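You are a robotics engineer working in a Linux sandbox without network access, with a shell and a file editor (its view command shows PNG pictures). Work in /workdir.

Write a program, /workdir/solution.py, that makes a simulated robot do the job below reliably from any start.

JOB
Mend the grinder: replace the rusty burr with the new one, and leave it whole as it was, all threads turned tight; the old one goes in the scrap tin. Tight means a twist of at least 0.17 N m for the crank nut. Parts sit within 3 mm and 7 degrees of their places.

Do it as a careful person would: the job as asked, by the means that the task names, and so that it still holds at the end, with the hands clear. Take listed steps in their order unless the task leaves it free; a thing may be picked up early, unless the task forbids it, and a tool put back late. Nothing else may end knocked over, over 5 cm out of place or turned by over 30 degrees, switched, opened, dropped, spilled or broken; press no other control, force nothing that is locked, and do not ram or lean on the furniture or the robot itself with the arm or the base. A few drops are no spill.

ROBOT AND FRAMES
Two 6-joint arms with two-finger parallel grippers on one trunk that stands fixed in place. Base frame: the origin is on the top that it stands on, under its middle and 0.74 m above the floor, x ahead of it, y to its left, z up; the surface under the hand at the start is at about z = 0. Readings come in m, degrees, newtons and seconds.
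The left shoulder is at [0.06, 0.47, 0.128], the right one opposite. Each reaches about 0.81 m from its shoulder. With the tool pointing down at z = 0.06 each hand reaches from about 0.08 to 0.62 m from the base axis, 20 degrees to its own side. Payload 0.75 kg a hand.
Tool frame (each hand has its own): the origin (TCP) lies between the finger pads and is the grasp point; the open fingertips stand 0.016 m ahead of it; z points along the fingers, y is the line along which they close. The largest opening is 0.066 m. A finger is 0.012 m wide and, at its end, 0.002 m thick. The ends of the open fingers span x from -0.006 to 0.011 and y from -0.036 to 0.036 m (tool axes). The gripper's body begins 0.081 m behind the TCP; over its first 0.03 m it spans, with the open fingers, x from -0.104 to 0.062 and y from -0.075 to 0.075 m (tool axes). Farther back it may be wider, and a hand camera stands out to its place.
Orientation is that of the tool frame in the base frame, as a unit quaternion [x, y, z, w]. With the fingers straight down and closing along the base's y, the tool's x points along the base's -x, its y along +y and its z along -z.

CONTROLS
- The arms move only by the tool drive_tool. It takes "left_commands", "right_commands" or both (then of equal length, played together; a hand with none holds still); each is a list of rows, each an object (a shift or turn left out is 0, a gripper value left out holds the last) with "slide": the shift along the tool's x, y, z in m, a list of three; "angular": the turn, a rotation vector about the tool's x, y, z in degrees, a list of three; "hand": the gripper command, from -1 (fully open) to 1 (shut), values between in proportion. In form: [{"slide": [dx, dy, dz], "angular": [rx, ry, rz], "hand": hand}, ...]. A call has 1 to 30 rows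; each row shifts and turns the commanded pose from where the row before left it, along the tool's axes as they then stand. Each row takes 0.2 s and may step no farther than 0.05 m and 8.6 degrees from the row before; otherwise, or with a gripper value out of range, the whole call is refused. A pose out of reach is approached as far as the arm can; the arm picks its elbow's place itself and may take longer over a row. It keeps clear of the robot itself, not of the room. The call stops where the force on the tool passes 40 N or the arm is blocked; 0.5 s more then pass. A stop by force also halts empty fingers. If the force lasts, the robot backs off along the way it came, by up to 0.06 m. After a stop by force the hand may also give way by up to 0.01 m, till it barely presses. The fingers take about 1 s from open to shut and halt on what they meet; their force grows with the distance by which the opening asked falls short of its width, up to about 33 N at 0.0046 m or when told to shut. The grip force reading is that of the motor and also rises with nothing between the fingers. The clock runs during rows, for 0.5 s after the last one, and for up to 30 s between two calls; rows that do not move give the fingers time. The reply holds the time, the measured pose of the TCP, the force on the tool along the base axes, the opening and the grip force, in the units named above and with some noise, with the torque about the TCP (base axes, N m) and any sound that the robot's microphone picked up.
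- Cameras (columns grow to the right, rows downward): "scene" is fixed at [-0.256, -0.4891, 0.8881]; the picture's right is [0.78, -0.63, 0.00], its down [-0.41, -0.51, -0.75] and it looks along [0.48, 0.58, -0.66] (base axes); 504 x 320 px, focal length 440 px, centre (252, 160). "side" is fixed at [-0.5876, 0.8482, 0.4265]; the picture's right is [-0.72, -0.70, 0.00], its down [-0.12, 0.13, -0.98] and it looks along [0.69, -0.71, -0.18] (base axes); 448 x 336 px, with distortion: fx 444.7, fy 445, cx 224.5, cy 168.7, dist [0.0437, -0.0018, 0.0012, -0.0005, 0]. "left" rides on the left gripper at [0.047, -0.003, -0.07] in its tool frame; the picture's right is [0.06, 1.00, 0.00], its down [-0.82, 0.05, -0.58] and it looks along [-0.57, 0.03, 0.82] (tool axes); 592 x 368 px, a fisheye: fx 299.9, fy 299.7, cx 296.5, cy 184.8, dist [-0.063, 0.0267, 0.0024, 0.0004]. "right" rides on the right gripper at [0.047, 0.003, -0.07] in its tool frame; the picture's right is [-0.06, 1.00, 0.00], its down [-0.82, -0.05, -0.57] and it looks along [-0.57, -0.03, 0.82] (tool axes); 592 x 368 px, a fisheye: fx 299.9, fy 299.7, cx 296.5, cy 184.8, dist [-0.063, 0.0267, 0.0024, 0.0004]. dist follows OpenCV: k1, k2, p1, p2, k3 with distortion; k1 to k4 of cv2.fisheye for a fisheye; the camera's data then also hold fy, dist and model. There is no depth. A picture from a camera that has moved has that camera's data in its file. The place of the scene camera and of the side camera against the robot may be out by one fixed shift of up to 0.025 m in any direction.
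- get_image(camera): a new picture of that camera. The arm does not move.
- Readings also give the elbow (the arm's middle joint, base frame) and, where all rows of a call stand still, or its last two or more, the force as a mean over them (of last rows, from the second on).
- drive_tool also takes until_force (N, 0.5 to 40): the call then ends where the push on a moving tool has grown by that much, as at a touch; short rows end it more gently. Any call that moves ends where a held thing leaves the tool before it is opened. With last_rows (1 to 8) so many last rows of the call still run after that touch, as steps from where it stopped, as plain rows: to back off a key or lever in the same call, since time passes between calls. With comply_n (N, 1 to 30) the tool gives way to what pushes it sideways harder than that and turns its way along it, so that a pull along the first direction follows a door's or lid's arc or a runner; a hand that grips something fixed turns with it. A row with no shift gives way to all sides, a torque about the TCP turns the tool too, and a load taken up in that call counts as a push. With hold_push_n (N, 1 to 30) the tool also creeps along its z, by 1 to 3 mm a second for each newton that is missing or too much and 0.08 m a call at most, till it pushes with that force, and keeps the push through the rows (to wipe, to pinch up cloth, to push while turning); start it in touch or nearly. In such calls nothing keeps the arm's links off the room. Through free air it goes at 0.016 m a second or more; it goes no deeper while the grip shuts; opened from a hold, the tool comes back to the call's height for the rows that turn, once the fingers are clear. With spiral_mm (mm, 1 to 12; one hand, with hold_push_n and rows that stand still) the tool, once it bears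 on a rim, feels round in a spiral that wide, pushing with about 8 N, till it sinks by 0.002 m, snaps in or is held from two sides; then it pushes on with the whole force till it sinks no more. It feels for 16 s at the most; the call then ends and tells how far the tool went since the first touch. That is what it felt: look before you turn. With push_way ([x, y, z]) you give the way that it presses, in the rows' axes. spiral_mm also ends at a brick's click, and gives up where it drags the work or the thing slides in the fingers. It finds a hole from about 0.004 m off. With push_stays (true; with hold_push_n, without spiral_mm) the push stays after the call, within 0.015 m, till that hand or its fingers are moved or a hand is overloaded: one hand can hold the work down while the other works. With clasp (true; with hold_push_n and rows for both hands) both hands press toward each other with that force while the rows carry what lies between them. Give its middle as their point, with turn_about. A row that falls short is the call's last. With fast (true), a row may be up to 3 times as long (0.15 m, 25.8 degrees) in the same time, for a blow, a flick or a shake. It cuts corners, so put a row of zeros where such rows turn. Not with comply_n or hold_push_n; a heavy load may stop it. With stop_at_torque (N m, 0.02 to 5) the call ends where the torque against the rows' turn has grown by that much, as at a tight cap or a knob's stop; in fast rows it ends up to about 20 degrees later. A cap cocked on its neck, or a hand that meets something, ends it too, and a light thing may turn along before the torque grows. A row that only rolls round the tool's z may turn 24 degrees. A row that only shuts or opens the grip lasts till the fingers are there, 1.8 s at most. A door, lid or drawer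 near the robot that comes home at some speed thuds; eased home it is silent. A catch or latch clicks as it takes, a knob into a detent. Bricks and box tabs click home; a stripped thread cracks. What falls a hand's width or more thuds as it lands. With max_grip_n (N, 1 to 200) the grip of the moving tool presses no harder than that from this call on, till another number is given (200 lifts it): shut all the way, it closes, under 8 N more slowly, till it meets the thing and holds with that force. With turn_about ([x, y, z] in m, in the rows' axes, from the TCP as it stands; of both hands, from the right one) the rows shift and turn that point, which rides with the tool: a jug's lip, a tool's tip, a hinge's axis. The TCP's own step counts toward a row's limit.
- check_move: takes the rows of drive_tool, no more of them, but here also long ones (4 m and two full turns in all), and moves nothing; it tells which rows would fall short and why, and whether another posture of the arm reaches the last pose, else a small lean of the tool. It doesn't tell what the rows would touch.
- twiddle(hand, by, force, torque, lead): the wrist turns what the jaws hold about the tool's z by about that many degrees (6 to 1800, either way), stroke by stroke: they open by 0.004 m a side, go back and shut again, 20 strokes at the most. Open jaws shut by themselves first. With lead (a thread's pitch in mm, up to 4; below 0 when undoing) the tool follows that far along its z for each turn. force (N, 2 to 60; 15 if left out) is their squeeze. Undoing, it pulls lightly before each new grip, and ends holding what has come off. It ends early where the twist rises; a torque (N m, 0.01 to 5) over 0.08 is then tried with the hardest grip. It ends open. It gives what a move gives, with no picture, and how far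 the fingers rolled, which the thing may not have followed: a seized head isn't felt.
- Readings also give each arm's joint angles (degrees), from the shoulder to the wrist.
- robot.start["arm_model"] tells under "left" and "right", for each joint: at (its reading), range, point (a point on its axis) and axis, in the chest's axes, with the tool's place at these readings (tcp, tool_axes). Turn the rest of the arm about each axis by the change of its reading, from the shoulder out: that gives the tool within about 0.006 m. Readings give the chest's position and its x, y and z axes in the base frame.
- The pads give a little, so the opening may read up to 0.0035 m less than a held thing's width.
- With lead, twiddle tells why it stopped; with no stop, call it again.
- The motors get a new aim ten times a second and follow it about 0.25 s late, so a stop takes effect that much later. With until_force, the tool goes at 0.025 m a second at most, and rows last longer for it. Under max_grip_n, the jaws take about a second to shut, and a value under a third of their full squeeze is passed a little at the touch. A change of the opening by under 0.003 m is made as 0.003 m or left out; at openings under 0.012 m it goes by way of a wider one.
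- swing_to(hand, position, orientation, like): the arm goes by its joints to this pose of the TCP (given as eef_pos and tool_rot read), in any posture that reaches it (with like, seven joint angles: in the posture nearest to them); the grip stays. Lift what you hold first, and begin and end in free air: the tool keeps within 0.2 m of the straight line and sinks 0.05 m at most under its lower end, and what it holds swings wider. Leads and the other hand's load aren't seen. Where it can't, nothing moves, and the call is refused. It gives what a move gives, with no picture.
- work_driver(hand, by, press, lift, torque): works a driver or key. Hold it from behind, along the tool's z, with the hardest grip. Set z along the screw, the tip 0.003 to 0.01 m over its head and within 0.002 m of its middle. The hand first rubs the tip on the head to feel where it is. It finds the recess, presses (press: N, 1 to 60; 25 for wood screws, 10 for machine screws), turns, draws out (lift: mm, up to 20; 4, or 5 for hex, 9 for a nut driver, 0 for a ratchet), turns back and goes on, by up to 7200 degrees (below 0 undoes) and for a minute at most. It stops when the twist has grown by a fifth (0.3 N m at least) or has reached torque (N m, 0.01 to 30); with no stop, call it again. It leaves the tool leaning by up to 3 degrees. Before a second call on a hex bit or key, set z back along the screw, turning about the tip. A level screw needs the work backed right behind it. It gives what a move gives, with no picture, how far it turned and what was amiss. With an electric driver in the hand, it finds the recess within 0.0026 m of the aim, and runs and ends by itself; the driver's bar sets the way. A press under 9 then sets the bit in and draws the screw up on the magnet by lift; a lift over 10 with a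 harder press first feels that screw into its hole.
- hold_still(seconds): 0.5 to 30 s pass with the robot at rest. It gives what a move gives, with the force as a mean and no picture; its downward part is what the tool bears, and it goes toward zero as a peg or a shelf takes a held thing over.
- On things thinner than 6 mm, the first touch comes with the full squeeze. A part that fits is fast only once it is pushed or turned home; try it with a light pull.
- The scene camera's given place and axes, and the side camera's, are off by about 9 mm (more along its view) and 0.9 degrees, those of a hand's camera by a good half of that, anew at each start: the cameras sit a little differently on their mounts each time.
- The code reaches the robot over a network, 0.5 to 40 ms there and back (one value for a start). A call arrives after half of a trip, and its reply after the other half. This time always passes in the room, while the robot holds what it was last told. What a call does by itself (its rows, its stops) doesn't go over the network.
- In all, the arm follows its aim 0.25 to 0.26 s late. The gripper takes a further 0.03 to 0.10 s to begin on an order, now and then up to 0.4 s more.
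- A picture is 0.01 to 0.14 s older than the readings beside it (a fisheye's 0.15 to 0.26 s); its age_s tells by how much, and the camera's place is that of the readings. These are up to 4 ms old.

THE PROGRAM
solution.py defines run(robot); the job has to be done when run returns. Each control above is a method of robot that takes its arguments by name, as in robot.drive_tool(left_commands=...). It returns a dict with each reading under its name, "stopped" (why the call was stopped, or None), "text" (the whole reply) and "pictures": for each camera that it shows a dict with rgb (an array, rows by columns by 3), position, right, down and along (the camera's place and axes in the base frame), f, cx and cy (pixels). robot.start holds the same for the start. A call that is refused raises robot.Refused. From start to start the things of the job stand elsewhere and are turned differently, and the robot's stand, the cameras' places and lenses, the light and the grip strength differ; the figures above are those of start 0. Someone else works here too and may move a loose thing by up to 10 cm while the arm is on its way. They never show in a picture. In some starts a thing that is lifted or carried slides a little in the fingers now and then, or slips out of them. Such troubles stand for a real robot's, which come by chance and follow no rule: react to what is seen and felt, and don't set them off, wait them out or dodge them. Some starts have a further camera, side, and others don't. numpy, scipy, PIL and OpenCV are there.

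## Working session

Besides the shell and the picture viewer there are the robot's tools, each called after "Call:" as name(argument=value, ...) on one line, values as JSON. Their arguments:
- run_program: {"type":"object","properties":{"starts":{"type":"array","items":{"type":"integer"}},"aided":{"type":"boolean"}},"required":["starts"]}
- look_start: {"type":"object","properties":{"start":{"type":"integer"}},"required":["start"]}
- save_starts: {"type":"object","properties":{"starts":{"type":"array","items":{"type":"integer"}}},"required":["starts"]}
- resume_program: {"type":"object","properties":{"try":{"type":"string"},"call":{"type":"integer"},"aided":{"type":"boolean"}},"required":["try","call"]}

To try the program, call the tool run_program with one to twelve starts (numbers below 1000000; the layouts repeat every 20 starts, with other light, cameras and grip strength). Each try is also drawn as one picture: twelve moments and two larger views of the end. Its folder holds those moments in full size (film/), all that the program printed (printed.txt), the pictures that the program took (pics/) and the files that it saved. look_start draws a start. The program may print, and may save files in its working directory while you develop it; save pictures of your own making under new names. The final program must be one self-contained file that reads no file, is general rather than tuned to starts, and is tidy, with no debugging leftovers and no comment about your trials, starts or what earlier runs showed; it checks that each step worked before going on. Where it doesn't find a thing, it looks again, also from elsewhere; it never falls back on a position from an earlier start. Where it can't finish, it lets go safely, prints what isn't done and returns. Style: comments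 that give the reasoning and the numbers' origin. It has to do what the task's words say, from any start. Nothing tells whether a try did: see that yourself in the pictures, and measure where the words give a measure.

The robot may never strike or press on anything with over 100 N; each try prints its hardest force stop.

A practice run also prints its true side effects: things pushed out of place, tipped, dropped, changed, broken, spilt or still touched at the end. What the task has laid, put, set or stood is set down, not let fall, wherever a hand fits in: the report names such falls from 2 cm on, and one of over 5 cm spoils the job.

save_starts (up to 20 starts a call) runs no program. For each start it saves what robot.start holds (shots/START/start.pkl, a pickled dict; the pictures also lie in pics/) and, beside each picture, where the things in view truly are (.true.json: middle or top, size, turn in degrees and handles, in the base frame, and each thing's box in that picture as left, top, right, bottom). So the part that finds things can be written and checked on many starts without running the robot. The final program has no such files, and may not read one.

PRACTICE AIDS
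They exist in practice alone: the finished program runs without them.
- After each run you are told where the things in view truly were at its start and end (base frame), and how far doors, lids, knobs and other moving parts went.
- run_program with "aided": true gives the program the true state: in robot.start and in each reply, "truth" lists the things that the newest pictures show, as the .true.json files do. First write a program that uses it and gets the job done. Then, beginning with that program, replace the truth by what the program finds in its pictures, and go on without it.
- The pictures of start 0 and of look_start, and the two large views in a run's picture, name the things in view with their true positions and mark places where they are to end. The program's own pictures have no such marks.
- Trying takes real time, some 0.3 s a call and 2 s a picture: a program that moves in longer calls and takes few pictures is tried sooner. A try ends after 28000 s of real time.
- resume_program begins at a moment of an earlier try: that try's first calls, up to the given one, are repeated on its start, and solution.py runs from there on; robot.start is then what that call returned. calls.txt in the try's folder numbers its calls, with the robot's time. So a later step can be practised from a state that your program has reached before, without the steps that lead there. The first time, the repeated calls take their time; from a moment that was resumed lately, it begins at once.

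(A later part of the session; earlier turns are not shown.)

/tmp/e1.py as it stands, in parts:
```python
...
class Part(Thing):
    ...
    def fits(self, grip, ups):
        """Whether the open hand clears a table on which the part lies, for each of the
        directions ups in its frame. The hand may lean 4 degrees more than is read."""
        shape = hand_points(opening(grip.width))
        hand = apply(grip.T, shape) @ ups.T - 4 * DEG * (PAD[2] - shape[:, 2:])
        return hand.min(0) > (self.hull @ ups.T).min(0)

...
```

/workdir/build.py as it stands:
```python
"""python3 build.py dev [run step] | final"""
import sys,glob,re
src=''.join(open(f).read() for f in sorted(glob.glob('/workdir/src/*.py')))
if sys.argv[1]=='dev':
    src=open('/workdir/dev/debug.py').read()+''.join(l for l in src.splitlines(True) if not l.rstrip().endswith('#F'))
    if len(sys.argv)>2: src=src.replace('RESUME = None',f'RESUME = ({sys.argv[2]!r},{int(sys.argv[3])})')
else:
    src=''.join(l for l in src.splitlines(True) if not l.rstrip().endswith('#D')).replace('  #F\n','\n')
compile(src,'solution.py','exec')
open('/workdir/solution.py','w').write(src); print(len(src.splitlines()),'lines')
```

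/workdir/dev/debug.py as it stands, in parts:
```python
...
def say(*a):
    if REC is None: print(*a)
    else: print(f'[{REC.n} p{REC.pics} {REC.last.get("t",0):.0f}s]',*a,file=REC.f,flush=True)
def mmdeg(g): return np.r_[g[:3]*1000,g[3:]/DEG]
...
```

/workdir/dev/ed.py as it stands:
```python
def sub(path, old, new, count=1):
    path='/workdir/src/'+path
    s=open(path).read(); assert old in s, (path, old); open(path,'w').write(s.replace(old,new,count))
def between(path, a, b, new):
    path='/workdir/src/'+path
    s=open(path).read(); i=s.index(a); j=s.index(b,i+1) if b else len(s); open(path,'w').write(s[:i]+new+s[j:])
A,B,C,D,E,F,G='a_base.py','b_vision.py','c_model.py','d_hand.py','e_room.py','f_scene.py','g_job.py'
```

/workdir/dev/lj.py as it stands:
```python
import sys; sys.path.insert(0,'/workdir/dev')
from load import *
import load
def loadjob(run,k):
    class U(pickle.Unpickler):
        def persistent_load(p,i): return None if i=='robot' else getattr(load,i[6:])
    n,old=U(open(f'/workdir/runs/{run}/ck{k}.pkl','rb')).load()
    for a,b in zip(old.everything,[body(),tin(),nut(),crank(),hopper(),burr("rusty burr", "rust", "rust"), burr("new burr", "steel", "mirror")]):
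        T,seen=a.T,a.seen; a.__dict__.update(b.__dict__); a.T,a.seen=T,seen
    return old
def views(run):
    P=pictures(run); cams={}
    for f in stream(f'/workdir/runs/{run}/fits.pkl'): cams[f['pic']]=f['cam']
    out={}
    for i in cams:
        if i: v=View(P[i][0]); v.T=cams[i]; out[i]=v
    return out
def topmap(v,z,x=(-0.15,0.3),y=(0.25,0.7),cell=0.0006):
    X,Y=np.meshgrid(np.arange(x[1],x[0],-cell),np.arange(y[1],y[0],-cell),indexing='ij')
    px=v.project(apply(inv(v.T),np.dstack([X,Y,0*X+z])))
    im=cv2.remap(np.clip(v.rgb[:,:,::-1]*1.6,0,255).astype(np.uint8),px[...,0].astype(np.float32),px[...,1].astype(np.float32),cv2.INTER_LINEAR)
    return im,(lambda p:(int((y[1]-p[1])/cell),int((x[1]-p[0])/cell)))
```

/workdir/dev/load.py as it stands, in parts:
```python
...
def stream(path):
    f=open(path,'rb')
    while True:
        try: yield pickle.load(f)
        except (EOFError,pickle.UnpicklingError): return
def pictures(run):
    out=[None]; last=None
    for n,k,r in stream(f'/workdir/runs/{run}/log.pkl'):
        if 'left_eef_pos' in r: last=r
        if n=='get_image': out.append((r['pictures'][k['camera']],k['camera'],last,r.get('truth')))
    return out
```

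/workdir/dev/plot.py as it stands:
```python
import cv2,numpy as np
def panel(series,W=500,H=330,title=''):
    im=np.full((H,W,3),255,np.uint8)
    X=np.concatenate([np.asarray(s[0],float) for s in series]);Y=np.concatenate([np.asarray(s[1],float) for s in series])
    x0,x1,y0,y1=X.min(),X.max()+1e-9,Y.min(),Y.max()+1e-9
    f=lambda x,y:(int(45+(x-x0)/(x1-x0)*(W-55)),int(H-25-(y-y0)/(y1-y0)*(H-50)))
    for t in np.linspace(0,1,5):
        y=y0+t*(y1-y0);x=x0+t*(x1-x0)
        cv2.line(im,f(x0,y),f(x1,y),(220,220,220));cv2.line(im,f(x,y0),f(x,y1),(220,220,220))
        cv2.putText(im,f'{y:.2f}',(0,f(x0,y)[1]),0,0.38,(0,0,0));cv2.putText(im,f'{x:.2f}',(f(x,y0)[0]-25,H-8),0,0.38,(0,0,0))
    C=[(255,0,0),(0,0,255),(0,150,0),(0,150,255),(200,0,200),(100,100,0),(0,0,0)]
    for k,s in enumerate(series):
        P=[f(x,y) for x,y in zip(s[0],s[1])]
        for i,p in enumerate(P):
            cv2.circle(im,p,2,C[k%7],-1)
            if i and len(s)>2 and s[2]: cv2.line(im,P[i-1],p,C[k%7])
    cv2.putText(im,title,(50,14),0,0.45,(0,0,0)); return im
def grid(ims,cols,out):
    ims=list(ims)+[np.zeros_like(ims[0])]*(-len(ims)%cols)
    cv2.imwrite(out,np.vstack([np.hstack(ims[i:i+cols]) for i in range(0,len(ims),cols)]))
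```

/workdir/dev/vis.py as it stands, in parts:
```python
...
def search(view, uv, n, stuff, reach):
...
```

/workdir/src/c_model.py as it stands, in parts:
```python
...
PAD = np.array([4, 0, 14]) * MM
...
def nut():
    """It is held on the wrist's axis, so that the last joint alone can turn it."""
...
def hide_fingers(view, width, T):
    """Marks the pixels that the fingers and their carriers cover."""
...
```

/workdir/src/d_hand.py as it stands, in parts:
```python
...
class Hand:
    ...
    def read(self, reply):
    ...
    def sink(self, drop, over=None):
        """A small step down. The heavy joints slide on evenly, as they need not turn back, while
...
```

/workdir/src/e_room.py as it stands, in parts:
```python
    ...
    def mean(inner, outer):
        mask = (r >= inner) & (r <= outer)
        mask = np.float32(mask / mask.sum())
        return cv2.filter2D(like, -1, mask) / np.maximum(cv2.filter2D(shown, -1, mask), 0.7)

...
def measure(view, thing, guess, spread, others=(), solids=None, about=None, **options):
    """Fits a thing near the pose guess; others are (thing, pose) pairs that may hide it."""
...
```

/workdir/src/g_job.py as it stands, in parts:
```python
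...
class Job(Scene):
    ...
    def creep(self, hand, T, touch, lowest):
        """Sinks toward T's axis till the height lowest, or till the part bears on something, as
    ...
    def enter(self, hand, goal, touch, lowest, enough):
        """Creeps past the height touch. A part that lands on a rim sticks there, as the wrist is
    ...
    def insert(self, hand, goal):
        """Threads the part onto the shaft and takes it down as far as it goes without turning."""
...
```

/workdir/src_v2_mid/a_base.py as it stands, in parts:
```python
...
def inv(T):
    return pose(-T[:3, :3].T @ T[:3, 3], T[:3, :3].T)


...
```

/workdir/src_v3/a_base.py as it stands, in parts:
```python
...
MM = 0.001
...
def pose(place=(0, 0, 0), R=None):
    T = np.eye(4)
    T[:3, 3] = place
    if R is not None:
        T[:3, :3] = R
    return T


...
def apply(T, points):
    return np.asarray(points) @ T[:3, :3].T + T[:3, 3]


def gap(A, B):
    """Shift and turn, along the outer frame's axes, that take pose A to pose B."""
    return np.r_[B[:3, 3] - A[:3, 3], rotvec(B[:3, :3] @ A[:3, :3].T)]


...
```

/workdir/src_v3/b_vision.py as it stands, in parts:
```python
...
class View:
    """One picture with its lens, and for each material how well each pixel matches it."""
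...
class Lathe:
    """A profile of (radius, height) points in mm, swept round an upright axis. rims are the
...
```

```bash
cd /workdir; cat > /tmp/e.py <<'E'
import sys; sys.path.insert(0,'/workdir/dev')
from ed import *
between(G,'    def creep(self','    def enter(self','''    def creep(self, hand, T, touch, lowest):
        """Sinks toward T's axis till the height lowest, or till the part bears on something, as
        it may near the height touch. A stretched arm then trails its command; a folded one is
        stiffer and shows a push beyond the 3 N that friction reads on the way down.
        From the touch on the hand is not steered, so that a chamfer can lead it."""
        behind, height, push = 0, self.height(hand, T), max(hand.force[2], 3) + 8
        while (height > lowest and hand.force[2] < push
               and behind < (6 * MM if height < touch + 4 * MM else 15 * MM)):
            drop = MM if 0 < height - touch < 4.5 * MM and not behind else 2 * MM
            sunk = hand.sink(drop, T if height > touch + 1.5 * MM else None)
            behind, height = 0 if sunk > 0.5 * drop else behind + drop - sunk, height - sunk
            say("    creep", mmdeg(gap(T, hand.T)), round(behind / MM, 1), hand.force)  #D
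        return height

''')
E
python3 /tmp/e.py; grep -n -A22 "===== take the crank off" runs/030_start38/out.txt | cut -c1-200; grep -A40 "===== put the rusty" runs/030_start38/out.txt | cut -c1-200;  grep -h "weigh crank nut" runs/030*/out.txt | cut -c1-150
```

```text
80:[114 p16 212s] ===== take the crank off
81-[114 p16 212s] checkpoint 2 call 114
82-[114 p16 212s] plan crank table left 3.24 turn -90 lean 12 table 0
83-[117 p17 219s] parking crank [ 0.21 -0.04  0.02] -44 0.92 0.92
84-[121 p18 225s]   calibrate left [ 0.81  0.23 -2.66  0.29 -0.61  0.36] 0.9 246
85-[124 p19 228s]   calibrate left [ 0.05  0.51  0.77  0.39 -0.56  0.88] 0.93 173
86-[127 p19 231s]   at grip [-0.15 -0.31  0.29  0.03 -0.12 -0.18]
87-[131 p20 236s]   weigh crank [-0.85 -0.04 -0.25  0.03  0.59 -0.07] 0.96 151
88-[134 p21 242s]   weigh crank [-0.08  0.03  0.03  0.55 -0.37 -0.15] 0.96 151
89-[138 p21 246s]     creep [ 0.23  0.64  6.79 -0.48 -0.11  0.04] 0.0 [0.1 2.8 2.1]
90-[139 p21 247s]     creep [ 0.45 -1.91  6.5  -1.28 -0.13  0.03] 1.7 [ 0.1 -0.1  4.7]
91-[140 p21 248s]     creep [ 0.45 -1.99  6.51 -1.29 -0.13  0.03] 3.7 [-1.1  2.1  6.2]
92-[141 p21 249s]     creep [ 0.42 -2.03  6.6  -1.11 -0.15  0.01] 5.8 [-1.1  4.4  5.6]
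93-[142 p21 249s]     creep [ 0.45 -2.05  6.48 -1.13 -0.2  -0.03] 7.7 [-0.5 -3.8 12.8]
94-[143 p21 250s]     creep [ 0.47 -2.04  6.4  -1.13 -0.18 -0.05] 9.6 [-1.1 -2.  10.9]
95-[144 p21 251s]     creep [ 0.43 -1.98  6.48 -1.06 -0.18 -0.08] 11.7 [-0.2 -0.5 12.1]
96-[145 p21 252s]     creep [ 0.45 -2.08  6.36 -1.04 -0.13 -0.1 ] 13.6 [-0.2  0.  12.9]
97-[146 p21 252s]     creep [ 0.4  -1.9   6.28 -0.9  -0.13 -0.2 ] 15.5 [-0.5 -0.7 12.9]
98-[146 p21 252s]   down [ 0.4  -1.9   6.28 -0.9  -0.13 -0.2 ] [-0.5 -0.7 12.9]
99-[152 p22 259s]     known crank 0.97 115
100-[152 p22 259s]   note crank at [210.3 -43.4  25.4] yaw 46.5 tilt 0.0 | truth@152 [213. -42.  20.] yaw 46.0 tilt 0
101-[152 p22 259s] ===== take the hopper off
102-[152 p22 259s] checkpoint 3 call 152
[195 p28 316s] ===== put the rusty burr in the tin
[195 p28 316s] checkpoint 4 call 195
[199 p29 324s]     known scrap tin 0.87 124
[199 p29 324s]   note scrap tin at [ 346.  -193.4   19. ] yaw 58.2 tilt 0.0 | truth@199 [ 347. -196.   13.] yaw -32.0 tilt 0
[199 p29 324s] plan rusty burr tin left 3.24 turn -90 lean 12 table 0
[203 p30 337s] parking rusty burr [ 0.29 -0.02  0.01] -95 2.43 2.43
[207 p31 341s]   calibrate left [ 0.5  -0.07  0.11  0.07 -0.11 -0.04] 0.92 225
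[210 p32 345s]   calibrate left [-0.71 -0.03 -0.33 -0.18  0.1   0.17] 0.9 197
[217 p32 351s]   at grip [-0.04  0.11  0.37  0.24 -0.13  0.24]
[221 p33 359s]   weigh rusty burr [-0.23 -0.05 -0.64 -0.38  1.56 -0.3 ] 0.81 244
[225 p34 368s]   weigh rusty burr [ 0.22  0.01  0.32  0.02 -1.41  0.18] 0.72 216
[228 p34 373s]     creep [0.41 1.02 5.73 0.04 0.36 0.05] 0.9 [-2.2  4.1  2.5]
[229 p34 374s]     creep [ 0.85 -0.2   6.07 -0.31  0.27  0.06] 3.2 [-2.5  5.9  3.9]
[230 p34 374s]     creep [ 0.45 -1.7   5.84 -0.77  0.38 -0.05] 5.0 [ 2.4 -2.3  6.4]
[231 p34 375s]     creep [ 0.4  -1.7   5.74 -0.9   0.27 -0.06] 6.9 [ 1.7 -3.6  5.1]
[231 p34 375s]   down [ 0.4  -1.7   5.74 -0.9   0.27 -0.06] [ 1.7 -3.6  5.1]
[237 p35 381s]     known rusty burr 0.89 154
[237 p35 381s]   note rusty burr at [290.9 -22.3  16.4] yaw -5.1 tilt 0.0 | truth@237 [292. -21.  11.] yaw -5.0 tilt 0
[242 p36 394s]     known scrap tin 0.87 123
[242 p36 394s]   note scrap tin at [ 346.  -193.3   18.7] yaw 58.2 tilt 0.0 | truth@242 [ 347. -196.   13.] yaw -32.0 tilt 0
[242 p36 394s] plan rusty burr tin right 0.75 turn 75 lean 0 tin 0
[246 p37 402s]     known rusty burr 0.93 153
[246 p37 402s]   note rusty burr at [292.7 -18.8  11.2] yaw -5.3 tilt 0.0 | truth@246 [292. -21.  11.] yaw -5.0 tilt 0
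[249 p38 405s]     known rusty burr 0.92 222
[249 p38 405s]   note rusty burr at [292.6 -19.   11.9] yaw -5.0 tilt 0.0 | truth@249 [292. -21.  11.] yaw -5.0 tilt 0
[252 p38 408s]   at grip [-0.2  -0.58 -0.34 -0.04  0.23  0.15]
[257 p39 413s]   weigh rusty burr [-0.17 -0.11  0.27 -0.2  -0.32  0.19] 0.85 237
[260 p40 420s]   weigh rusty burr [ 0.16  0.04 -0.37  0.04 -0.4  -0.06] 0.89 245
[260 p40 420s]     known scrap tin 0.86 108
[260 p40 420s]   note scrap tin at [ 347.4 -193.3   17.9] yaw 57.9 tilt 0.0 | truth@260 [ 347. -196.   13.] yaw -32.0 tilt 0
[264 p40 425s]     creep [ 0.28  0.27  8.46  0.17 -0.01 -0.08] 0.0 [0.2 1.1 1.6]
[265 p40 426s]     creep [ 0.31  0.1   7.7   0.21 -0.05 -0.1 ] 1.2 [0.1 1.1 0.9]
[266 p40 426s]     creep [ 0.12 -0.21  5.65  0.19 -0.03 -0.11] 0.0 [-0.4  0.6  1.3]
[267 p40 427s]     creep [ 0.25 -0.01  3.89  0.12  0.02 -0.11] 0.0 [-0.6 -0.2  1.2]
[268 p40 428s]     creep [-1.    0.27  2.43  0.16  0.48  0.39] 0.0 [-0.9 -0.4  0. ]
[269 p40 428s]     creep [-0.26  0.71  2.03  0.33  0.19  0.42] 0.6 [-0.2  1.7  2.8]
[270 p40 429s]     creep [-0.24  0.64  1.82  0.34  0.18  0.42] 2.4 [0.5 2.3 7.5]
[271 p40 430s]     creep [-0.19  0.68  1.73  0.36  0.15  0.42] 4.3 [ 0.1  1.6 10. ]
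[272 p40 431s]     creep [-0.17  0.69  1.78  0.41  0.09  0.42] 6.3 [-0.9  0.5 13.8]
[272 p40 431s]   down [-0.17  0.69  1.78  0.41  0.09  0.42] [-0.9  0.5 13.8]
[278 p41 437s]     known rusty burr 0.85 127
[105 p14 206s]   weigh crank nut [-1.28  0.04  0.15 -0.11 -5.05 -0.02] 0.82 63
[109 p15 215s]   weigh crank nut [ 0.5  -0.05 -0.42 -0.2   5.59 -0.12] 0.92 67
[558 p74 779s]   weigh crank nut [ 0.7  -0.04 -0.68  0.34  0.51  0.04] 0.92 65
[562 p75 790s]   weigh crank nut [ 0.03  0.04 -0.04  0.17  0.15 -0.03] 0.96 68
[97 p14 213s]   weigh crank nut [-0.87 -0.23  1.14  0.24 -5.23  0.14] 0.92 67
[101 p15 223s]   weigh crank nut [ 0.32  0.08 -0.23 -0.17  4.34 -0.17] 0.97 70
[122 p16 240s]   weigh crank nut [ 0.7   0.06 -2.68  0.26  0.65 -0.  ] 0.96 68
[125 p17 245s]   weigh crank nut [ 0.04 -0.01 -0.06  0.11  0.    0.01] 0.99 69
[457 p58 659s]   weigh crank nut [-0.26 -0.05 -0.2   0.18  0.34  0.03] 0.96 70
[461 p59 669s]   weigh crank nut [ 0.05 -0.01  0.09 -0.    0.37  0.01] 1.0 72
[99 p14 210s]   weigh crank nut [-0.72  0.01 -1.15 -0.65 -0.15 -0.01] 0.99 77
[103 p15 221s]   weigh crank nut [ 0.03  0.06 -0.02 -0.25  0.13 -0.05] 0.96 76
[514 p62 704s]   weigh crank nut [-0.49  0.09 -1.29  0.09 -0.07 -0.05] 0.97 73
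[518 p63 715s]   weigh crank nut [ 0.13  0.11 -0.11 -0.37  0.2  -0.06] 0.95 72
[102 p14 224s]   weigh crank nut [ 0.62 -0.12 -2.25  0.08  0.11  0.07] 0.97 74
[106 p15 235s]   weigh crank nut [ 0.06  0.09 -0.14 -0.33  0.1  -0.05] 0.97 73
[433 p56 637s]   weigh crank nut [ 0.29 -0.01 -0.28 -0.21  0.31  0.  ] 0.99 77
[437 p57 648s]   weigh crank nut [-0.5  -0.01  0.41 -0.15 -4.39  0.03] 0.9 72
[104 p14 221s]   weigh crank nut [-0.09 -0.16 -2.16  0.11 -4.94  0.11] 0.89 65
[108 p15 231s]   weigh crank nut [ 0.57  0.06 -0.44 -0.15  4.67 -0.15] 0.97 70
[447 p56 636s]   weigh crank nut [ 0.21 -0.1  -0.84  0.01 -0.43  0.05] 0.97 69
[455 p57 649s]   weigh crank nut [ 0.22  0.03 -0.24 -0.08  0.39 -0.01] 1.0 73
[94 p14 189s]   weigh crank nut [-0.24 -0.06  3.16 -0.44  1.15  0.05] 0.93 68
[98 p15 198s]   weigh crank nut [-0.08  0.03  0.17 -0.37  0.03  0.06] 0.97 70
[514 p63 744s]   weigh crank nut [ 0.27  0.   -1.11  0.22  0.08  0.  ] 0.93 66
[518 p64 754s]   weigh crank nut [ 0.15 -0.07 -0.13  0.38  0.52  0.03] 1.0 71
```

```bash
cd /workdir; cat dev/load.py; cat > dev/nutset.py <<'E'
"""all in-hand nut pictures"""
import sys,re; sys.path.insert(0,'/workdir/dev')
from lj import *
S=[]
for pat in sys.argv[1].split(','):
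  for d in sorted(glob.glob('/workdir/runs/'+pat)):
    run=d.split('/')[-1]; txt=open(d+'/out.txt').read().split('\n')
    try: job=loadjob(run,1)
    except Exception: continue
    P=pictures(run); F=list(stream(d+'/fits.pkl'))
    for l in txt:
        m=re.search(r'^\[(\d+) p(\d+).*weigh crank nut',l)
        if m:
            p=int(m.group(2)); fs=[f for f in F if f['pic']==p and f['name']=='crank nut']
            f=max(fs,key=lambda f:f['share']*(f['count']>=16))
            side=P[p][1]; hand=job.hands[side=='right']
            if abs(np.linalg.det(f['T'])-1)>1e-3: continue
            S.append(dict(run=run,pic=p,picture=P[p][0],width=P[p][2][side+'_gripper_width'],eye=hand.eye,cam=f['cam'],T=f['T'],guess=fs[0]['guess']))
pickle.dump(S,open('/workdir/dev/nutset.pkl','wb')); print(len(S))
E
python3 build.py dev; python3 dev/nutset.py '026_*,030_*'
cat > dev/nutfit.py <<'E'
import sys; sys.path.insert(0,'/workdir/dev')
from lj import *
S=pickle.load(open('/workdir/dev/nutset.pkl','rb'))
for s in S:
    v=View(s['picture']); v.T=s['cam']; hide_fingers(v,s['width'],inv(s['eye'])); s['view']=v; s['hand']=s['cam']@inv(s['eye'])
def test(part,spread=(3,1,3,1,4,3),tag='',n=1,verbose=False):
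    E=[]; rng=np.random.default_rng(0)
    for s in S:
      for k in range(3):
        T=s['hand']@pose(rng.uniform(-1,1,3)*(1,.1,3)*MM)@inv(part.grips[11].T)
        for _ in range(n):
            f=measure(s['view'],part,T,spread,(),about=inv(inv(s['hand'])@T)@pose(PAD)); T=f.T
        H=inv(s['hand'])@T
        E.append(np.r_[apply(H,[0,0,.181])*1000,np.degrees(H[0,2]),np.degrees(H[1,2]),f.share,f.count])
      if verbose: print(s['run'],s['pic'],np.array(E[-3:])[:,[0,3,5]].T.ravel())
    E=np.array(E); print(tag,len(E),'median',np.median(E,0),'std',E.std(0),'|swing|>2.5:',(np.abs(E[:,3])>2.5).mean(), 'spread within', E.reshape(-1,3,7).std(1).mean(0)); return E
def model(solids):
    p=nut(); p.solids=solids; return p
side=Lathe("brass", [(3.2, 181), (7, 181), (7, 186), (12.05, 186), (12.7, 186.65),(12.7, 194.35), (12.05, 195)], rims=range(1, 6))
if __name__=='__main__':
    test(nut(),tag='now',verbose=True)
    side2=Lathe("brass", [(3.2, 181), (7, 181), (7, 186), (12.05, 186), (12.7, 186.65),(12.7, 194.35), (12.05, 195),(3.6,195)], rims=range(1, 7))
    test(model([side2,Lathe("brass", [(3.6, 195), (3.2, 195), (3.2, 181)], rims=[1,2],sharp=True)]),tag='no crease')
    test(nut(),spread=(3,1,3,1,1.5,3),tag='tight swing')
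E
python3 dev/nutfit.py
```

```text
import glob,pickle,sys
import numpy as np
np.set_printoptions(suppress=True,precision=2,linewidth=200)
exec(compile(open('/workdir/dev/debug.py').read()+''.join(open(f).read() for f in sorted(glob.glob('/workdir/src/*.py'))),'core','exec'))
from plot import grid
def draw(view,sets,s=2,crop=None,gain=1,text=None):
    im=cv2.resize(np.clip(view.rgb[:,:,::-1]*gain,0,255).astype(np.uint8),None,fx=s,fy=s,interpolation=cv2.INTER_CUBIC)
    for uv,c in sets:
        for u in uv: cv2.circle(im,tuple(np.round(((u+0.5)*s-0.5)*8).astype(int)),8,c,-1,cv2.LINE_AA,3)
    if view.fisheye: im=im[::-1,::-1]
    if crop: im=im[int(crop[1]*s):int(crop[3]*s),int(crop[0]*s):int(crop[2]*s)]
    im=np.ascontiguousarray(im)
    if text: cv2.putText(im,text,(3,14),0,0.5,(0,255,255),1)
    return im
def marks(view,edge):
    if len(edge.pixels)==0: return []
    off,sure=find_edges(view,edge,2); g=(sure>0)&(np.abs(off)<1.2)
    return [(edge.pixels[g],(255,255,0)),(edge.pixels[~g],(255,0,255))]
def shots(path,cam=None):
    L=pickle.load(open(path+'/log.pkl','rb')); out=[]; last=L[0][2]
    for n,k,r in L:
        if n=='note' : continue
        if 'left_eef_pos' in r: last=r
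        if n=='get_image' and (cam is None or k['camera']==cam): out.append((View(r['pictures'][k['camera']]),last,k['camera'],r.get('truth')))
    return L[0][2],out
def read_pose(r,cam): return pose(r[cam+'_eef_pos'],Rotation.from_quat(r[cam+'_tool_rot']).as_matrix())

def stream(path):
    f=open(path,'rb')
    while True:
        try: yield pickle.load(f)
        except (EOFError,pickle.UnpicklingError): return
def pictures(run):
    out=[None]; last=None
    for n,k,r in stream(f'/workdir/runs/{run}/log.pkl'):
        if 'left_eef_pos' in r: last=r
        if n=='get_image': out.append((r['pictures'][k['camera']],k['camera'],last,r.get('truth')))
    return out
2076 lines
110
026_start25 14 [-0.54 -0.66 -0.59 -0.21 -0.06 -0.15  0.99  0.97  0.99]
026_start25 15 [-0.59 -0.66 -0.67 -0.29 -0.19 -0.19  0.96  0.95  0.96]
026_start25 56 [-0.48 -0.56 -0.11 -0.1   0.03  3.18  0.95  0.95  0.5 ]
026_start25 57 [-1.43 -0.36 -1.38  4.93 -0.16  4.81  0.85  1.    0.85]
026_start26 14 [-1.69 -0.29 -1.47  5.8  -0.67  5.45  0.85  0.97  0.87]
026_start26 15 [-0.34 -0.41 -0.29 -0.72 -0.61 -0.78  0.96  0.96  0.96]
026_start27 14 [ 1.29  1.37  1.33 -0.83 -0.94 -0.87  1.    1.    1.  ]
026_start27 15 [ 1.16  1.19  1.13 -0.41 -0.44 -0.39  0.96  0.97  0.96]
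026_start27 58 [-1.65  0.19  0.58  0.34  9.3   8.59  0.41  0.59  0.6 ]
026_start27 59 [ 0.25 -1.    0.46  9.14  4.51  8.74  0.55  0.45  0.54]
026_start27 67 [ 0.7  -0.36  0.52 -1.18  4.02 -0.98  0.99  0.93  1.  ]
026_start27 68 [ 0.62  0.59  0.41 -1.07 -1.01 -0.86  0.93  0.93  0.93]
026_start27 78 [ 0.01  0.05 -0.01 -1.16 -1.18 -1.14  0.93  0.93  0.93]
026_start27 79 [-0.08 -1.24 -0.12 -0.96  4.49 -0.92  1.    0.88  1.  ]
026_start27 80 [-0.86 -0.95 -0.89  2.31  2.49  2.38  0.89  0.86  0.86]
026_start27 81 [-0.96 -0.92  0.15  2.49  2.41 -2.63  0.87  0.87  0.96]
026_start28 14 [ 0.95  0.82  0.9  -0.98 -0.79 -0.91  1.    1.    0.98]
026_start28 15 [ 0.58  0.56  0.61 -0.61 -0.58 -0.64  0.94  0.94  0.94]
026_start28 63 [ 0.41  0.37  0.52 -0.17 -0.11 -0.33  0.97  0.97  0.97]
026_start28 64 [ 0.67 -0.25 -0.3  -0.62  4.6   4.68  1.    0.96  0.96]
026_start29 14 [-0.01 -0.02 -1.07 -0.74 -0.72  4.97  0.97  0.97  0.9 ]
026_start29 15 [-0.13 -0.23 -0.22 -0.01  0.14  0.16  0.95  0.93  0.94]
026_start29 56 [-1.42 -1.43 -1.52 -0.05 -0.05  0.1   0.95  0.95  0.95]
026_start29 57 [-1.63 -1.56 -2.74 -0.2  -0.33  5.93  0.99  0.97  0.84]
026_start30 14 [ 0.75  0.85  0.75 -0.51 -0.68 -0.49  0.96  0.97  0.96]
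026_start30 15 [ 0.81  0.77  0.75 -0.37 -0.28 -0.24  0.96  0.97  0.96]
026_start30 60 [-2.57  0.94 -2.64  0.13  8.62  0.27  0.99  0.57  0.99]
026_start30 61 [-3.64 -3.55 -3.57  4.73  4.54  4.63  0.82  0.82  0.81]
026_start31 14 [-2.08 -0.83  2.03  4.99 -0.03  9.53  0.83  0.95  0.44]
026_start31 15 [-0.94 -0.98 -0.94 -0.83 -0.77 -0.85  1.    1.    1.  ]
026_start31 69 [-0.66 -2.17  0.66 -0.03  5.6   1.45  0.95  0.79  0.08]
026_start31 70 [-0.62 -0.67 -1.78 -0.65 -0.6   5.29  0.95  0.96  0.83]
026_start31 78 [-0.11 -0.12 -0.09 -0.53 -0.52 -0.55  0.99  0.99  0.99]
026_start31 79 [-0.22 -0.14 -0.22 -0.49 -0.61 -0.49  0.99  0.99  0.99]
026_start31 101 [-0.    0.07  0.03  0.31  0.21  0.26  0.96  0.97  0.96]
026_start31 102 [ 0.21  0.19  0.27 -0.15 -0.11 -0.21  0.97  0.99  0.97]
026_start31 110 [ 2.37  2.35  2.34 -1.38 -1.35 -1.34  0.97  0.97  0.97]
026_start31 111 [ 2.25  2.29  2.27 -1.29 -1.35 -1.31  1.    1.    1.  ]
026_start31 133 [-0.97 -1.05 -1.07  0.    0.12  0.17  0.99  1.    1.  ]
026_start31 134 [-0.07 -0.06  0.08 -3.54 -3.55 -3.71  0.96  0.96  0.95]
026_start31 135 [-1.49  0.13 -1.64  1.75 -3.92  1.94  0.85  0.89  0.84]
026_start31 136 [-0.29 -0.16 -0.2  -3.8  -3.86 -3.9   0.91  0.92  0.91]
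026_start32 14 [-1.78 -0.7  -1.85  4.55 -0.33  4.66  0.83  0.97  0.83]
026_start32 15 [-0.86  2.14 -0.8  -0.06 10.2  -0.16  0.99  0.57  1.  ]
026_start32 67 [-0.03 -0.08 -0.05 -0.76 -0.67 -0.74  0.94  0.94  0.95]
026_start32 68 [-1.34 -1.39 -1.31  4.82  4.93  4.76  0.85  0.86  0.87]
026_start32 76 [ 0.09  1.91  0.1  -0.05  2.08 -0.11  0.9   0.54  0.9 ]
026_start32 77 [-0.18  1.38  0.36  0.08 -0.98 -0.36  0.09  0.09  0.84]
026_start32 99 [ 0.36  0.38  0.35 -0.08 -0.14 -0.06  0.95  0.95  0.95]
026_start32 100 [ 0.28 -0.82  0.37  0.07  5.36 -0.07  1.    0.84  0.99]
026_start32 101 [ 0.83  0.84  0.9  -1.94 -1.95 -2.04  0.99  0.99  0.99]
026_start32 102 [ 0.59 -0.59  0.58 -1.66  3.65 -1.61  0.99  0.85  0.99]
026_start32 103 [ 0.74  0.74  0.64 -2.12 -2.11 -1.98  1.    1.    1.  ]
026_start32 104 [ 0.81  0.79  0.78 -2.19 -2.17 -2.15  1.    1.    0.99]
026_start32 108 [-0.65 -0.61 -0.64  0.18  0.12  0.16  0.97  0.97  0.99]
026_start32 109 [-1.82 -1.61 -1.64  5.66  5.31  5.34  0.88  0.91  0.88]
026_start32 110 [ 0.49 -0.67 -0.67  1.06  6.38  6.37  0.97  0.86  0.82]
026_start32 111 [-0.94  0.13  0.11  8.62  2.88  2.94  0.76  0.91  0.91]
026_start32 112 [ 0.1   0.09 -0.61  3.06  3.06  8.8   0.8   0.8   0.74]
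026_start32 113 [ 0.15  0.17 -0.78  3.23  3.19  8.72  0.86  0.85  0.7 ]
026_start32 114 [-0.71  0.33  0.29  8.38  2.87  2.98  0.74  0.86  0.87]
026_start32 115 [-0.57  0.32  0.34  8.07  2.9   2.89  0.76  0.87  0.88]
026_start33 14 [-1.87 -1.7  -1.88  5.38  5.09  5.43  0.88  0.89  0.88]
026_start33 15 [-1.13 -1.16 -1.19  0.66  0.68  0.73  0.96  0.97  0.95]
026_start33 56 [-0.99 -1.04 -1.08 -0.49 -0.44 -0.38  0.93  0.93  0.93]
026_start33 57 [-2.06 -2.16 -2.11  4.75  4.88  4.81  0.87  0.83  0.86]
026_start34 14 [-1.55 -1.49 -1.64 -1.74 -1.83 -1.59  0.97  0.99  0.97]
026_start34 15 [-3.19 -1.4  -1.46  4.62 -2.13 -2.06  0.82  0.97  0.99]
026_start34 56 [ 0.28  0.35  0.23 -0.32 -0.43 -0.27  0.95  0.95  0.95]
026_start34 57 [ 0.38 -0.55 -0.7  -0.63  5.44  5.62  0.99  0.83  0.86]
026_start34 58 [ 1.23 -0.48  1.32 -4.2   2.39 -4.3   0.91  0.81  0.93]
026_start34 59 [-0.41 -0.44  1.2   2.42  2.47 -4.21  0.85  0.81  0.97]
026_start34 60 [-0.29  1.35 -0.21  0.44 -5.82  0.38  0.82  0.92  0.8 ]
026_start34 61 [ 1.04  0.69  1.1  -5.27  0.96 -5.34  0.99  0.08  0.99]
026_start34 65 [-0.66 -0.76 -0.67 -0.07  0.07 -0.05  0.96  0.96  0.96]
026_start34 66 [ 0.27  0.22  0.24 -3.77 -3.72 -3.73  1.    0.96  1.  ]
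026_start35 14 [ 0.34  0.47  0.42 -0.82 -1.   -0.97  0.94  0.94  0.96]
026_start35 15 [ 0.5   0.28  0.56 -1.21 -0.92 -1.26  0.97  0.96  0.97]
026_start35 60 [ 0.23  0.26  0.12 -0.52 -0.53 -0.33  0.96  0.96  0.96]
026_start35 61 [ 0.52 -0.79  0.6  -0.83  5.26 -0.94  0.99  0.91  1.  ]
026_start36 14 [-0.01 -0.07 -1.16 -0.16 -0.08  4.35  1.    1.    0.84]
026_start36 15 [-0.14  2.77 -0.13 -0.12 11.23 -0.13  0.99  0.6   0.99]
026_start36 56 [-1.06 -1.05 -1.13 -0.48 -0.49 -0.39  0.96  0.97  0.97]
026_start36 57 [-1.15 -2.44 -2.36 -0.39  4.62  4.5   0.96  0.84  0.86]
030_start26 14 [-1.76 -0.55 -1.67  5.28 -0.86  5.14  0.81  0.96  0.79]
030_start26 15 [-1.87 -0.64 -0.64  5.28 -0.77 -0.77  0.79  0.95  0.95]
030_start26 74 [-0.08 -0.04 -0.13 -0.51 -0.55 -0.43  0.9   0.9   0.89]
030_start26 75 [-0.06 -1.07 -0.04 -0.6   5.39 -0.65  0.97  0.8   0.97]
030_start27 14 [-0.38 -0.36 -1.4   0.   -0.02  5.04  0.99  0.99  0.92]
030_start27 15 [-0.56 -0.52 -0.57  0.58  0.54  0.63  0.97  0.99  0.99]
030_start27 16 [-0.01  0.06  0.08  0.33  0.23  0.21  0.94  0.96  0.96]
030_start27 17 [ 0.04 -0.01  0.05  0.34  0.44  0.33  0.97  0.94  0.96]
030_start27 58 [-1.18 -0.24 -0.25  2.56 -0.42 -0.4   0.51  0.96  0.96]
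030_start27 59 [-1.25 -0.21 -0.26  4.64 -0.65 -0.56  0.89  1.    1.  ]
030_start31 14 [-0.77 -0.79 -0.86  0.06  0.09  0.19  1.    1.    0.99]
030_start31 15 [-0.78 -0.73 -0.74  0.   -0.08 -0.08  0.97  0.96  0.97]
030_start31 62 [-0.01 -0.04  0.04 -0.26 -0.23 -0.33  0.97  0.97  0.97]
030_start31 63 [ 0.12  0.15  0.1  -0.37 -0.42 -0.35  0.93  0.93  0.93]
030_start32 14 [-0.6  -0.64  0.43  5.09  5.17  0.04  0.86  0.86  1.  ]
030_start32 15 [ 0.52  0.54  0.5  -0.1  -0.12 -0.08  0.99  0.97  0.99]
030_start32 56 [ 1.2   1.01 -1.57 10.4  10.89 -0.33  0.58  0.6   0.99]
030_start32 57 [-2.42  0.79 -2.36  3.89  2.66  3.81  0.88  0.24  0.89]
030_start37 14 [-0.56 -0.71 -0.71  4.96  5.18  5.16  0.89  0.88  0.86]
030_start37 15 [0.3  0.31 0.4  0.24 0.24 0.11 0.97 0.97 0.97]
030_start37 56 [1.05 1.05 1.03 0.23 0.23 0.26 0.97 0.96 0.97]
030_start37 57 [ 1.28  1.24  1.26 -0.19 -0.15 -0.15  1.    1.    1.  ]
030_start38 14 [-0.22 -0.25 -1.3  -1.16 -1.11  4.22  0.93  0.93  0.9 ]
030_start38 15 [-0.26 -0.3  -0.22 -1.26 -1.19 -1.31  0.97  0.97  0.96]
030_start38 63 [1.15 1.1  1.12 0.03 0.13 0.09 0.94 0.94 0.94]
030_start38 64 [ 1.34  1.26  1.18 -0.44 -0.33 -0.24  0.99  0.97  0.97]
now 330 median [-0.13 -0.02 17.6  -0.1  -0.01  0.96 70.  ] std [ 1.05  0.12  1.78  3.02  0.24  0.14 10.58] |swing|>2.5: 0.30606060606060603 spread within [0.32 0.03 0.35 1.21 0.05 0.05 3.65]
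no crease 330 median [-0.32  0.   18.05  0.07 -0.01  0.98 62.  ] std [0.98 0.13 1.59 1.28 0.16 0.1  6.7 ] |swing|>2.5: 0.09090909090909091 spread within [0.08 0.01 0.13 0.15 0.02 0.01 0.72]
tight swing 330 median [-0.09 -0.02 17.57 -0.23  0.01  0.96 72.  ] std [1.26 0.16 2.22 1.21 0.25 0.12 9.73] |swing|>2.5: 0.08787878787878788 spread within [0.29 0.03 0.39 0.26 0.03 0.03 2.44]
```

```bash
cd /workdir; cat > /tmp/t.py <<'E'
import sys; sys.path.insert(0,'/workdir/dev')
from nutfit import *
side2=Lathe("brass", [(3.2, 181), (7, 181), (7, 186), (12.05, 186), (12.7, 186.65),(12.7, 194.35), (12.05, 195),(3.6,195)], rims=range(1, 7))
m=model([side2,Lathe("brass", [(3.6, 195), (3.2, 195), (3.2, 181)], rims=[1,2],sharp=True)])
test(m,tag='no crease',verbose=True)
E
python3 /tmp/t.py | awk 'NR%1==0' | cut -c4-90
```

```text
_start25 14 [-0.74 -0.98 -0.88 -0.21  0.58  0.27  0.98  0.98  0.98]
_start25 15 [-0.94 -1.1  -1.08  0.39  0.89  0.86  0.95  0.97  0.97]
_start25 56 [-0.75 -0.9  -0.94  0.35  0.72  0.87  0.97  0.97  0.97]
_start25 57 [-0.74 -0.54 -0.59  0.56  0.15  0.23  1.    0.98  0.99]
_start26 14 [-0.57 -0.47 -0.46 -0.24 -0.5  -0.5   0.98  0.98  0.98]
_start26 15 [-0.97 -1.03 -0.86  0.92  1.06  0.66  0.95  0.95  0.95]
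_start27 14 [ 1.06  1.17  1.19 -0.5  -0.73 -0.85  1.    1.    1.  ]
_start27 15 [ 0.96  1.02  0.86 -0.21 -0.39 -0.02  1.    1.    0.98]
_start27 58 [-3.65 -3.78 -3.7  -0.26  0.12 -0.11  1.    1.    1.  ]
_start27 59 [-3.78 -3.76 -3.75  0.11  0.05  0.03  1.    1.    1.  ]
_start27 67 [ 0.53  0.33  0.29 -1.18 -0.85 -0.76  1.    1.    1.  ]
_start27 68 [ 0.27  0.22  0.05 -0.8  -0.67 -0.18  0.95  0.95  0.95]
_start27 78 [-0.54 -0.35 -0.62  0.08 -0.46  0.32  0.89  0.87  0.85]
_start27 79 [-0.26 -0.46 -0.27 -0.77 -0.31 -0.76  1.    1.    1.  ]
_start27 80 [-0.01 -0.13 -0.08 -2.32 -2.07 -2.22  1.    1.    1.  ]
_start27 81 [-0.29 -0.25 -0.17 -1.85 -1.9  -2.08  0.98  0.97  0.97]
_start28 14 [ 0.73  0.58  0.73 -0.59 -0.26 -0.58  0.96  0.95  0.96]
_start28 15 [0.25 0.23 0.29 0.22 0.25 0.13 0.91 0.91 0.91]
_start28 63 [-0.11 -0.12 -0.01  1.14  1.21  1.03  0.95  0.97  0.97]
_start28 64 [0.32 0.23 0.2  0.19 0.39 0.44 1.   1.   1.  ]
_start29 14 [-0.29 -0.3  -0.38 -0.22 -0.21 -0.05  0.97  0.97  0.98]
_start29 15 [-0.32 -0.41 -0.36  0.15  0.38  0.25  0.99  0.99  0.99]
_start29 56 [-1.56 -1.54 -1.71 -0.39 -0.44  0.05  0.98  0.98  0.98]
_start29 57 [-1.86 -1.76 -1.81 -0.16 -0.48 -0.35  0.98  0.98  0.98]
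_start30 14 [ 0.47  0.61  0.45  0.09 -0.21  0.14  0.97  0.97  0.97]
_start30 15 [ 0.56  0.44  0.46 -0.06  0.35  0.29  1.    1.    1.  ]
_start30 60 [-2.63 -2.76 -2.75 -0.21  0.22  0.19  1.    1.    1.  ]
_start30 61 [-2.87 -2.72 -2.78  0.12 -0.31 -0.1   0.96  0.96  0.96]
_start31 14 [-1.24 -1.17 -1.31  0.79  0.63  0.94  0.95  0.95  0.97]
_start31 15 [-1.42 -1.48 -1.4   0.1   0.27  0.02  0.98  0.97  0.98]
_start31 69 [-0.93 -1.18 -1.18  0.34  1.01  0.98  0.97  0.95  0.95]
_start31 70 [-0.82 -0.93 -0.83 -0.34  0.01 -0.39  0.93  0.92  0.94]
_start31 78 [-0.36 -0.42 -0.32 -0.15 -0.06 -0.32  1.    1.    1.  ]
_start31 79 [-0.65 -0.26 -0.65  0.37 -0.74  0.37  0.97  0.97  0.97]
_start31 101 [-0.44 -0.32 -0.33  1.2   0.9   0.91  0.97  0.97  0.97]
_start31 102 [-0.06 -0.1  -0.02  0.41  0.45  0.34  0.98  0.98  0.98]
_start31 110 [ 2.01  2.01  1.95 -0.5  -0.49 -0.38  0.98  0.98  0.98]
_start31 111 [ 1.84  2.04  1.93 -0.33 -0.9  -0.59  0.97  0.99  0.97]
_start31 133 [-1.33 -1.37 -1.39  0.63  0.72  0.77  1.    1.    1.  ]
_start31 134 [-0.54 -0.53 -0.33 -2.04 -2.05 -2.29  0.95  0.95  0.95]
_start31 135 [-0.36 -0.27 -0.48 -2.38 -2.5  -2.17  0.83  0.8   0.85]
_start31 136 [-0.26 -0.31 -0.23 -2.68 -2.61 -2.67  0.89  0.89  0.88]
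_start32 14 [-0.91 -0.98 -0.98  0.42  0.52  0.54  0.94  0.92  0.94]
_start32 15 [-1.11 -1.08 -1.01  0.39  0.32  0.16  1.    1.    1.  ]
_start32 67 [-0.25 -0.39 -0.26 -0.58 -0.2  -0.55  0.95  0.95  0.95]
_start32 68 [-0.39 -0.47 -0.36 -0.22 -0.06 -0.3   1.    1.    1.  ]
_start32 76 [-0.04  2.8  -0.09 -0.28  0.22 -0.18  0.92  0.34  0.92]
_start32 77 [ 0.7   1.75 -1.3   0.14  0.1   0.75  0.12  0.15  0.17]
_start32 99 [ 0.19  0.3   0.2  -0.2  -0.42 -0.2   0.97  0.97  0.97]
_start32 100 [-0.06 -0.03  0.03  0.68  0.64  0.47  1.    1.    1.  ]
_start32 101 [ 0.43  0.43  0.58 -1.04 -1.04 -1.37  0.98  0.98  0.99]
_start32 102 [ 0.32  0.16  0.3  -1.25 -0.77 -1.16  1.    1.    1.  ]
_start32 103 [ 0.41  0.39  0.3  -1.44 -1.42 -1.2   1.    1.    1.  ]
_start32 104 [ 0.42  0.38  0.33 -1.37 -1.27 -1.12  0.99  0.99  0.98]
_start32 108 [-1.07 -0.93 -1.07  1.1   0.61  1.12  0.98  0.98  0.99]
_start32 109 [-1.   -0.86 -0.89  0.83  0.44  0.52  1.    1.    1.  ]
_start32 110 [0.31 0.23 0.22 1.27 1.54 1.5  0.94 0.94 0.96]
_start32 111 [0.17 0.25 0.24 2.28 1.95 2.01 0.93 0.93 0.93]
_start32 112 [0.14 0.22 0.   2.8  2.38 3.04 0.76 0.78 0.76]
_start32 113 [ 0.09 -0.   -0.02  3.54  3.63  3.76  0.81  0.83  0.79]
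_start32 114 [0.14 0.22 0.12 3.12 2.98 3.22 0.85 0.86 0.84]
_start32 115 [0.19 0.12 0.18 3.11 3.31 3.13 0.89 0.88 0.89]
_start33 14 [-1.16 -1.07 -1.2   0.64  0.49  0.73  1.    1.    1.  ]
_start33 15 [-1.32 -1.39 -1.4   0.95  1.09  1.13  0.98  0.98  0.98]
_start33 56 [-1.3  -1.31 -1.32 -0.03 -0.01  0.    0.98  0.98  0.98]
_start33 57 [-1.13 -1.26 -1.17 -0.53 -0.24 -0.43  0.98  0.98  0.98]
_start34 14 [-1.89 -1.84 -1.94 -1.19 -1.25 -1.14  1.    1.    1.  ]
_start34 15 [-2.24 -2.11 -2.25 -0.47 -0.77 -0.46  0.98  0.97  0.98]
_start34 56 [-0.34 -0.16 -0.37  1.17  0.67  1.31  0.94  0.92  0.94]
_start34 57 [ 0.17  0.17  0.14 -0.19 -0.18 -0.16  1.    1.    1.  ]
_start34 58 [ 0.93  0.76  0.92 -3.37 -3.09 -3.37  0.93  0.93  0.93]
_start34 59 [ 0.8   0.65  0.78 -3.11 -2.91 -3.08  1.    1.    1.  ]
_start34 60 [ 0.97  1.06  1.18 -4.84 -4.98 -5.14  0.95  0.97  0.95]
_start34 61 [ 0.48  0.45  0.53 -4.14 -4.09 -4.22  1.    1.    1.  ]
_start34 65 [-0.92 -0.91 -0.84  0.03  0.01 -0.26  0.97  0.97  0.96]
_start34 66 [-0.13 -0.14 -0.18 -2.98 -2.96 -2.92  1.    0.97  0.98]
_start35 14 [ 0.17  0.31  0.27 -0.56 -0.79 -0.74  0.95  0.95  0.95]
_start35 15 [ 0.05 -0.3   0.13 -0.51  0.14 -0.72  0.93  0.91  0.95]
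_start35 60 [-0.49 -0.45 -0.65  1.    0.94  1.41  0.97  0.97  0.95]
_start35 61 [ 0.09  0.05  0.21 -0.1  -0.   -0.33  0.98  0.98  0.98]
_start36 14 [-0.3  -0.34 -0.29  0.38  0.48  0.34  0.99  0.99  1.  ]
_start36 15 [-0.54 -0.57 -0.52  0.82  0.88  0.8   0.96  0.96  0.96]
_start36 56 [-1.17 -1.13 -1.35 -0.75 -0.85 -0.31  0.99  0.99  0.99]
_start36 57 [-1.4  -1.48 -1.42  0.21  0.36  0.25  0.94  0.94  0.94]
_start26 14 [-0.81 -0.67 -0.7  -0.74 -1.01 -0.95  0.98  0.98  0.98]
_start26 15 [-1.22 -1.08 -1.19  0.67  0.31  0.61  0.9   0.9   0.9 ]
_start26 74 [-0.57 -0.46 -0.66  0.61  0.31  0.84  0.84  0.87  0.82]
_start26 75 [-0.21 -0.2  -0.2  -0.44 -0.45 -0.44  0.92  0.92  0.95]
_start27 14 [-0.73 -0.65 -0.72  0.52  0.33  0.47  1.    1.    1.  ]
_start27 15 [-0.71 -0.6  -0.74  0.35 -0.    0.42  1.    1.    1.  ]
_start27 16 [-0.3  -0.16 -0.1   0.8   0.35  0.18  0.98  1.    1.  ]
_start27 17 [-0.12 -0.35 -0.1   0.33  0.96  0.26  1.    0.98  1.  ]
_start27 58 [-0.51 -0.27 -0.37 -0.04 -0.74 -0.46  1.    1.    1.  ]
_start27 59 [-0.48 -0.34 -0.48 -0.32 -0.7  -0.35  1.    1.    1.  ]
_start31 14 [-1.05 -1.1  -1.15  0.26  0.38  0.51  0.98  0.98  0.98]
_start31 15 [-1.03 -0.91 -0.9   0.18 -0.14 -0.19  0.91  0.9   0.9 ]
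_start31 62 [-0.32 -0.41 -0.25  0.22  0.51  0.07  0.94  0.95  0.97]
_start31 63 [-0.21 -0.17 -0.28  0.47  0.04  0.42  0.9   0.97  0.94]
_start32 14 [0.19 0.14 0.18 0.87 0.96 0.89 0.96 0.99 0.96]
_start32 15 [ 0.4   0.47  0.23 -0.22 -0.41  0.29  0.91  0.91  0.91]
_start32 56 [-1.88 -1.86 -1.77  0.23  0.17 -0.03  0.99  1.    1.  ]
_start32 57 [-1.82 -1.75 -1.76  0.22  0.02  0.06  1.    1.    1.  ]
_start37 14 [0.37 0.32 0.29 0.2  0.31 0.36 1.   1.   1.  ]
_start37 15 [-0.08 -0.04  0.04  1.    0.9   0.71  0.98  0.98  1.  ]
_start37 56 [0.71 0.71 0.68 0.93 0.92 1.   0.98 0.98 0.98]
_start37 57 [1.01 1.   1.04 0.2  0.27 0.18 1.   1.   1.  ]
_start38 14 [-0.32 -0.36 -0.38 -1.23 -1.16 -1.13  0.94  0.94  0.95]
_start38 15 [-0.71 -0.7  -0.32 -0.3  -0.3  -1.46  0.98  0.98  0.98]
_start38 63 [0.68 0.61 0.65 0.86 1.07 0.94 0.9  0.92 0.92]
_start38 64 [0.99 0.95 0.82 0.13 0.24 0.47 0.98 0.97 0.98]
crease 330 median [-0.32  0.   18.05  0.07 -0.01  0.98 62.  ] std [0.98 0.13 1.59 1.28 
```

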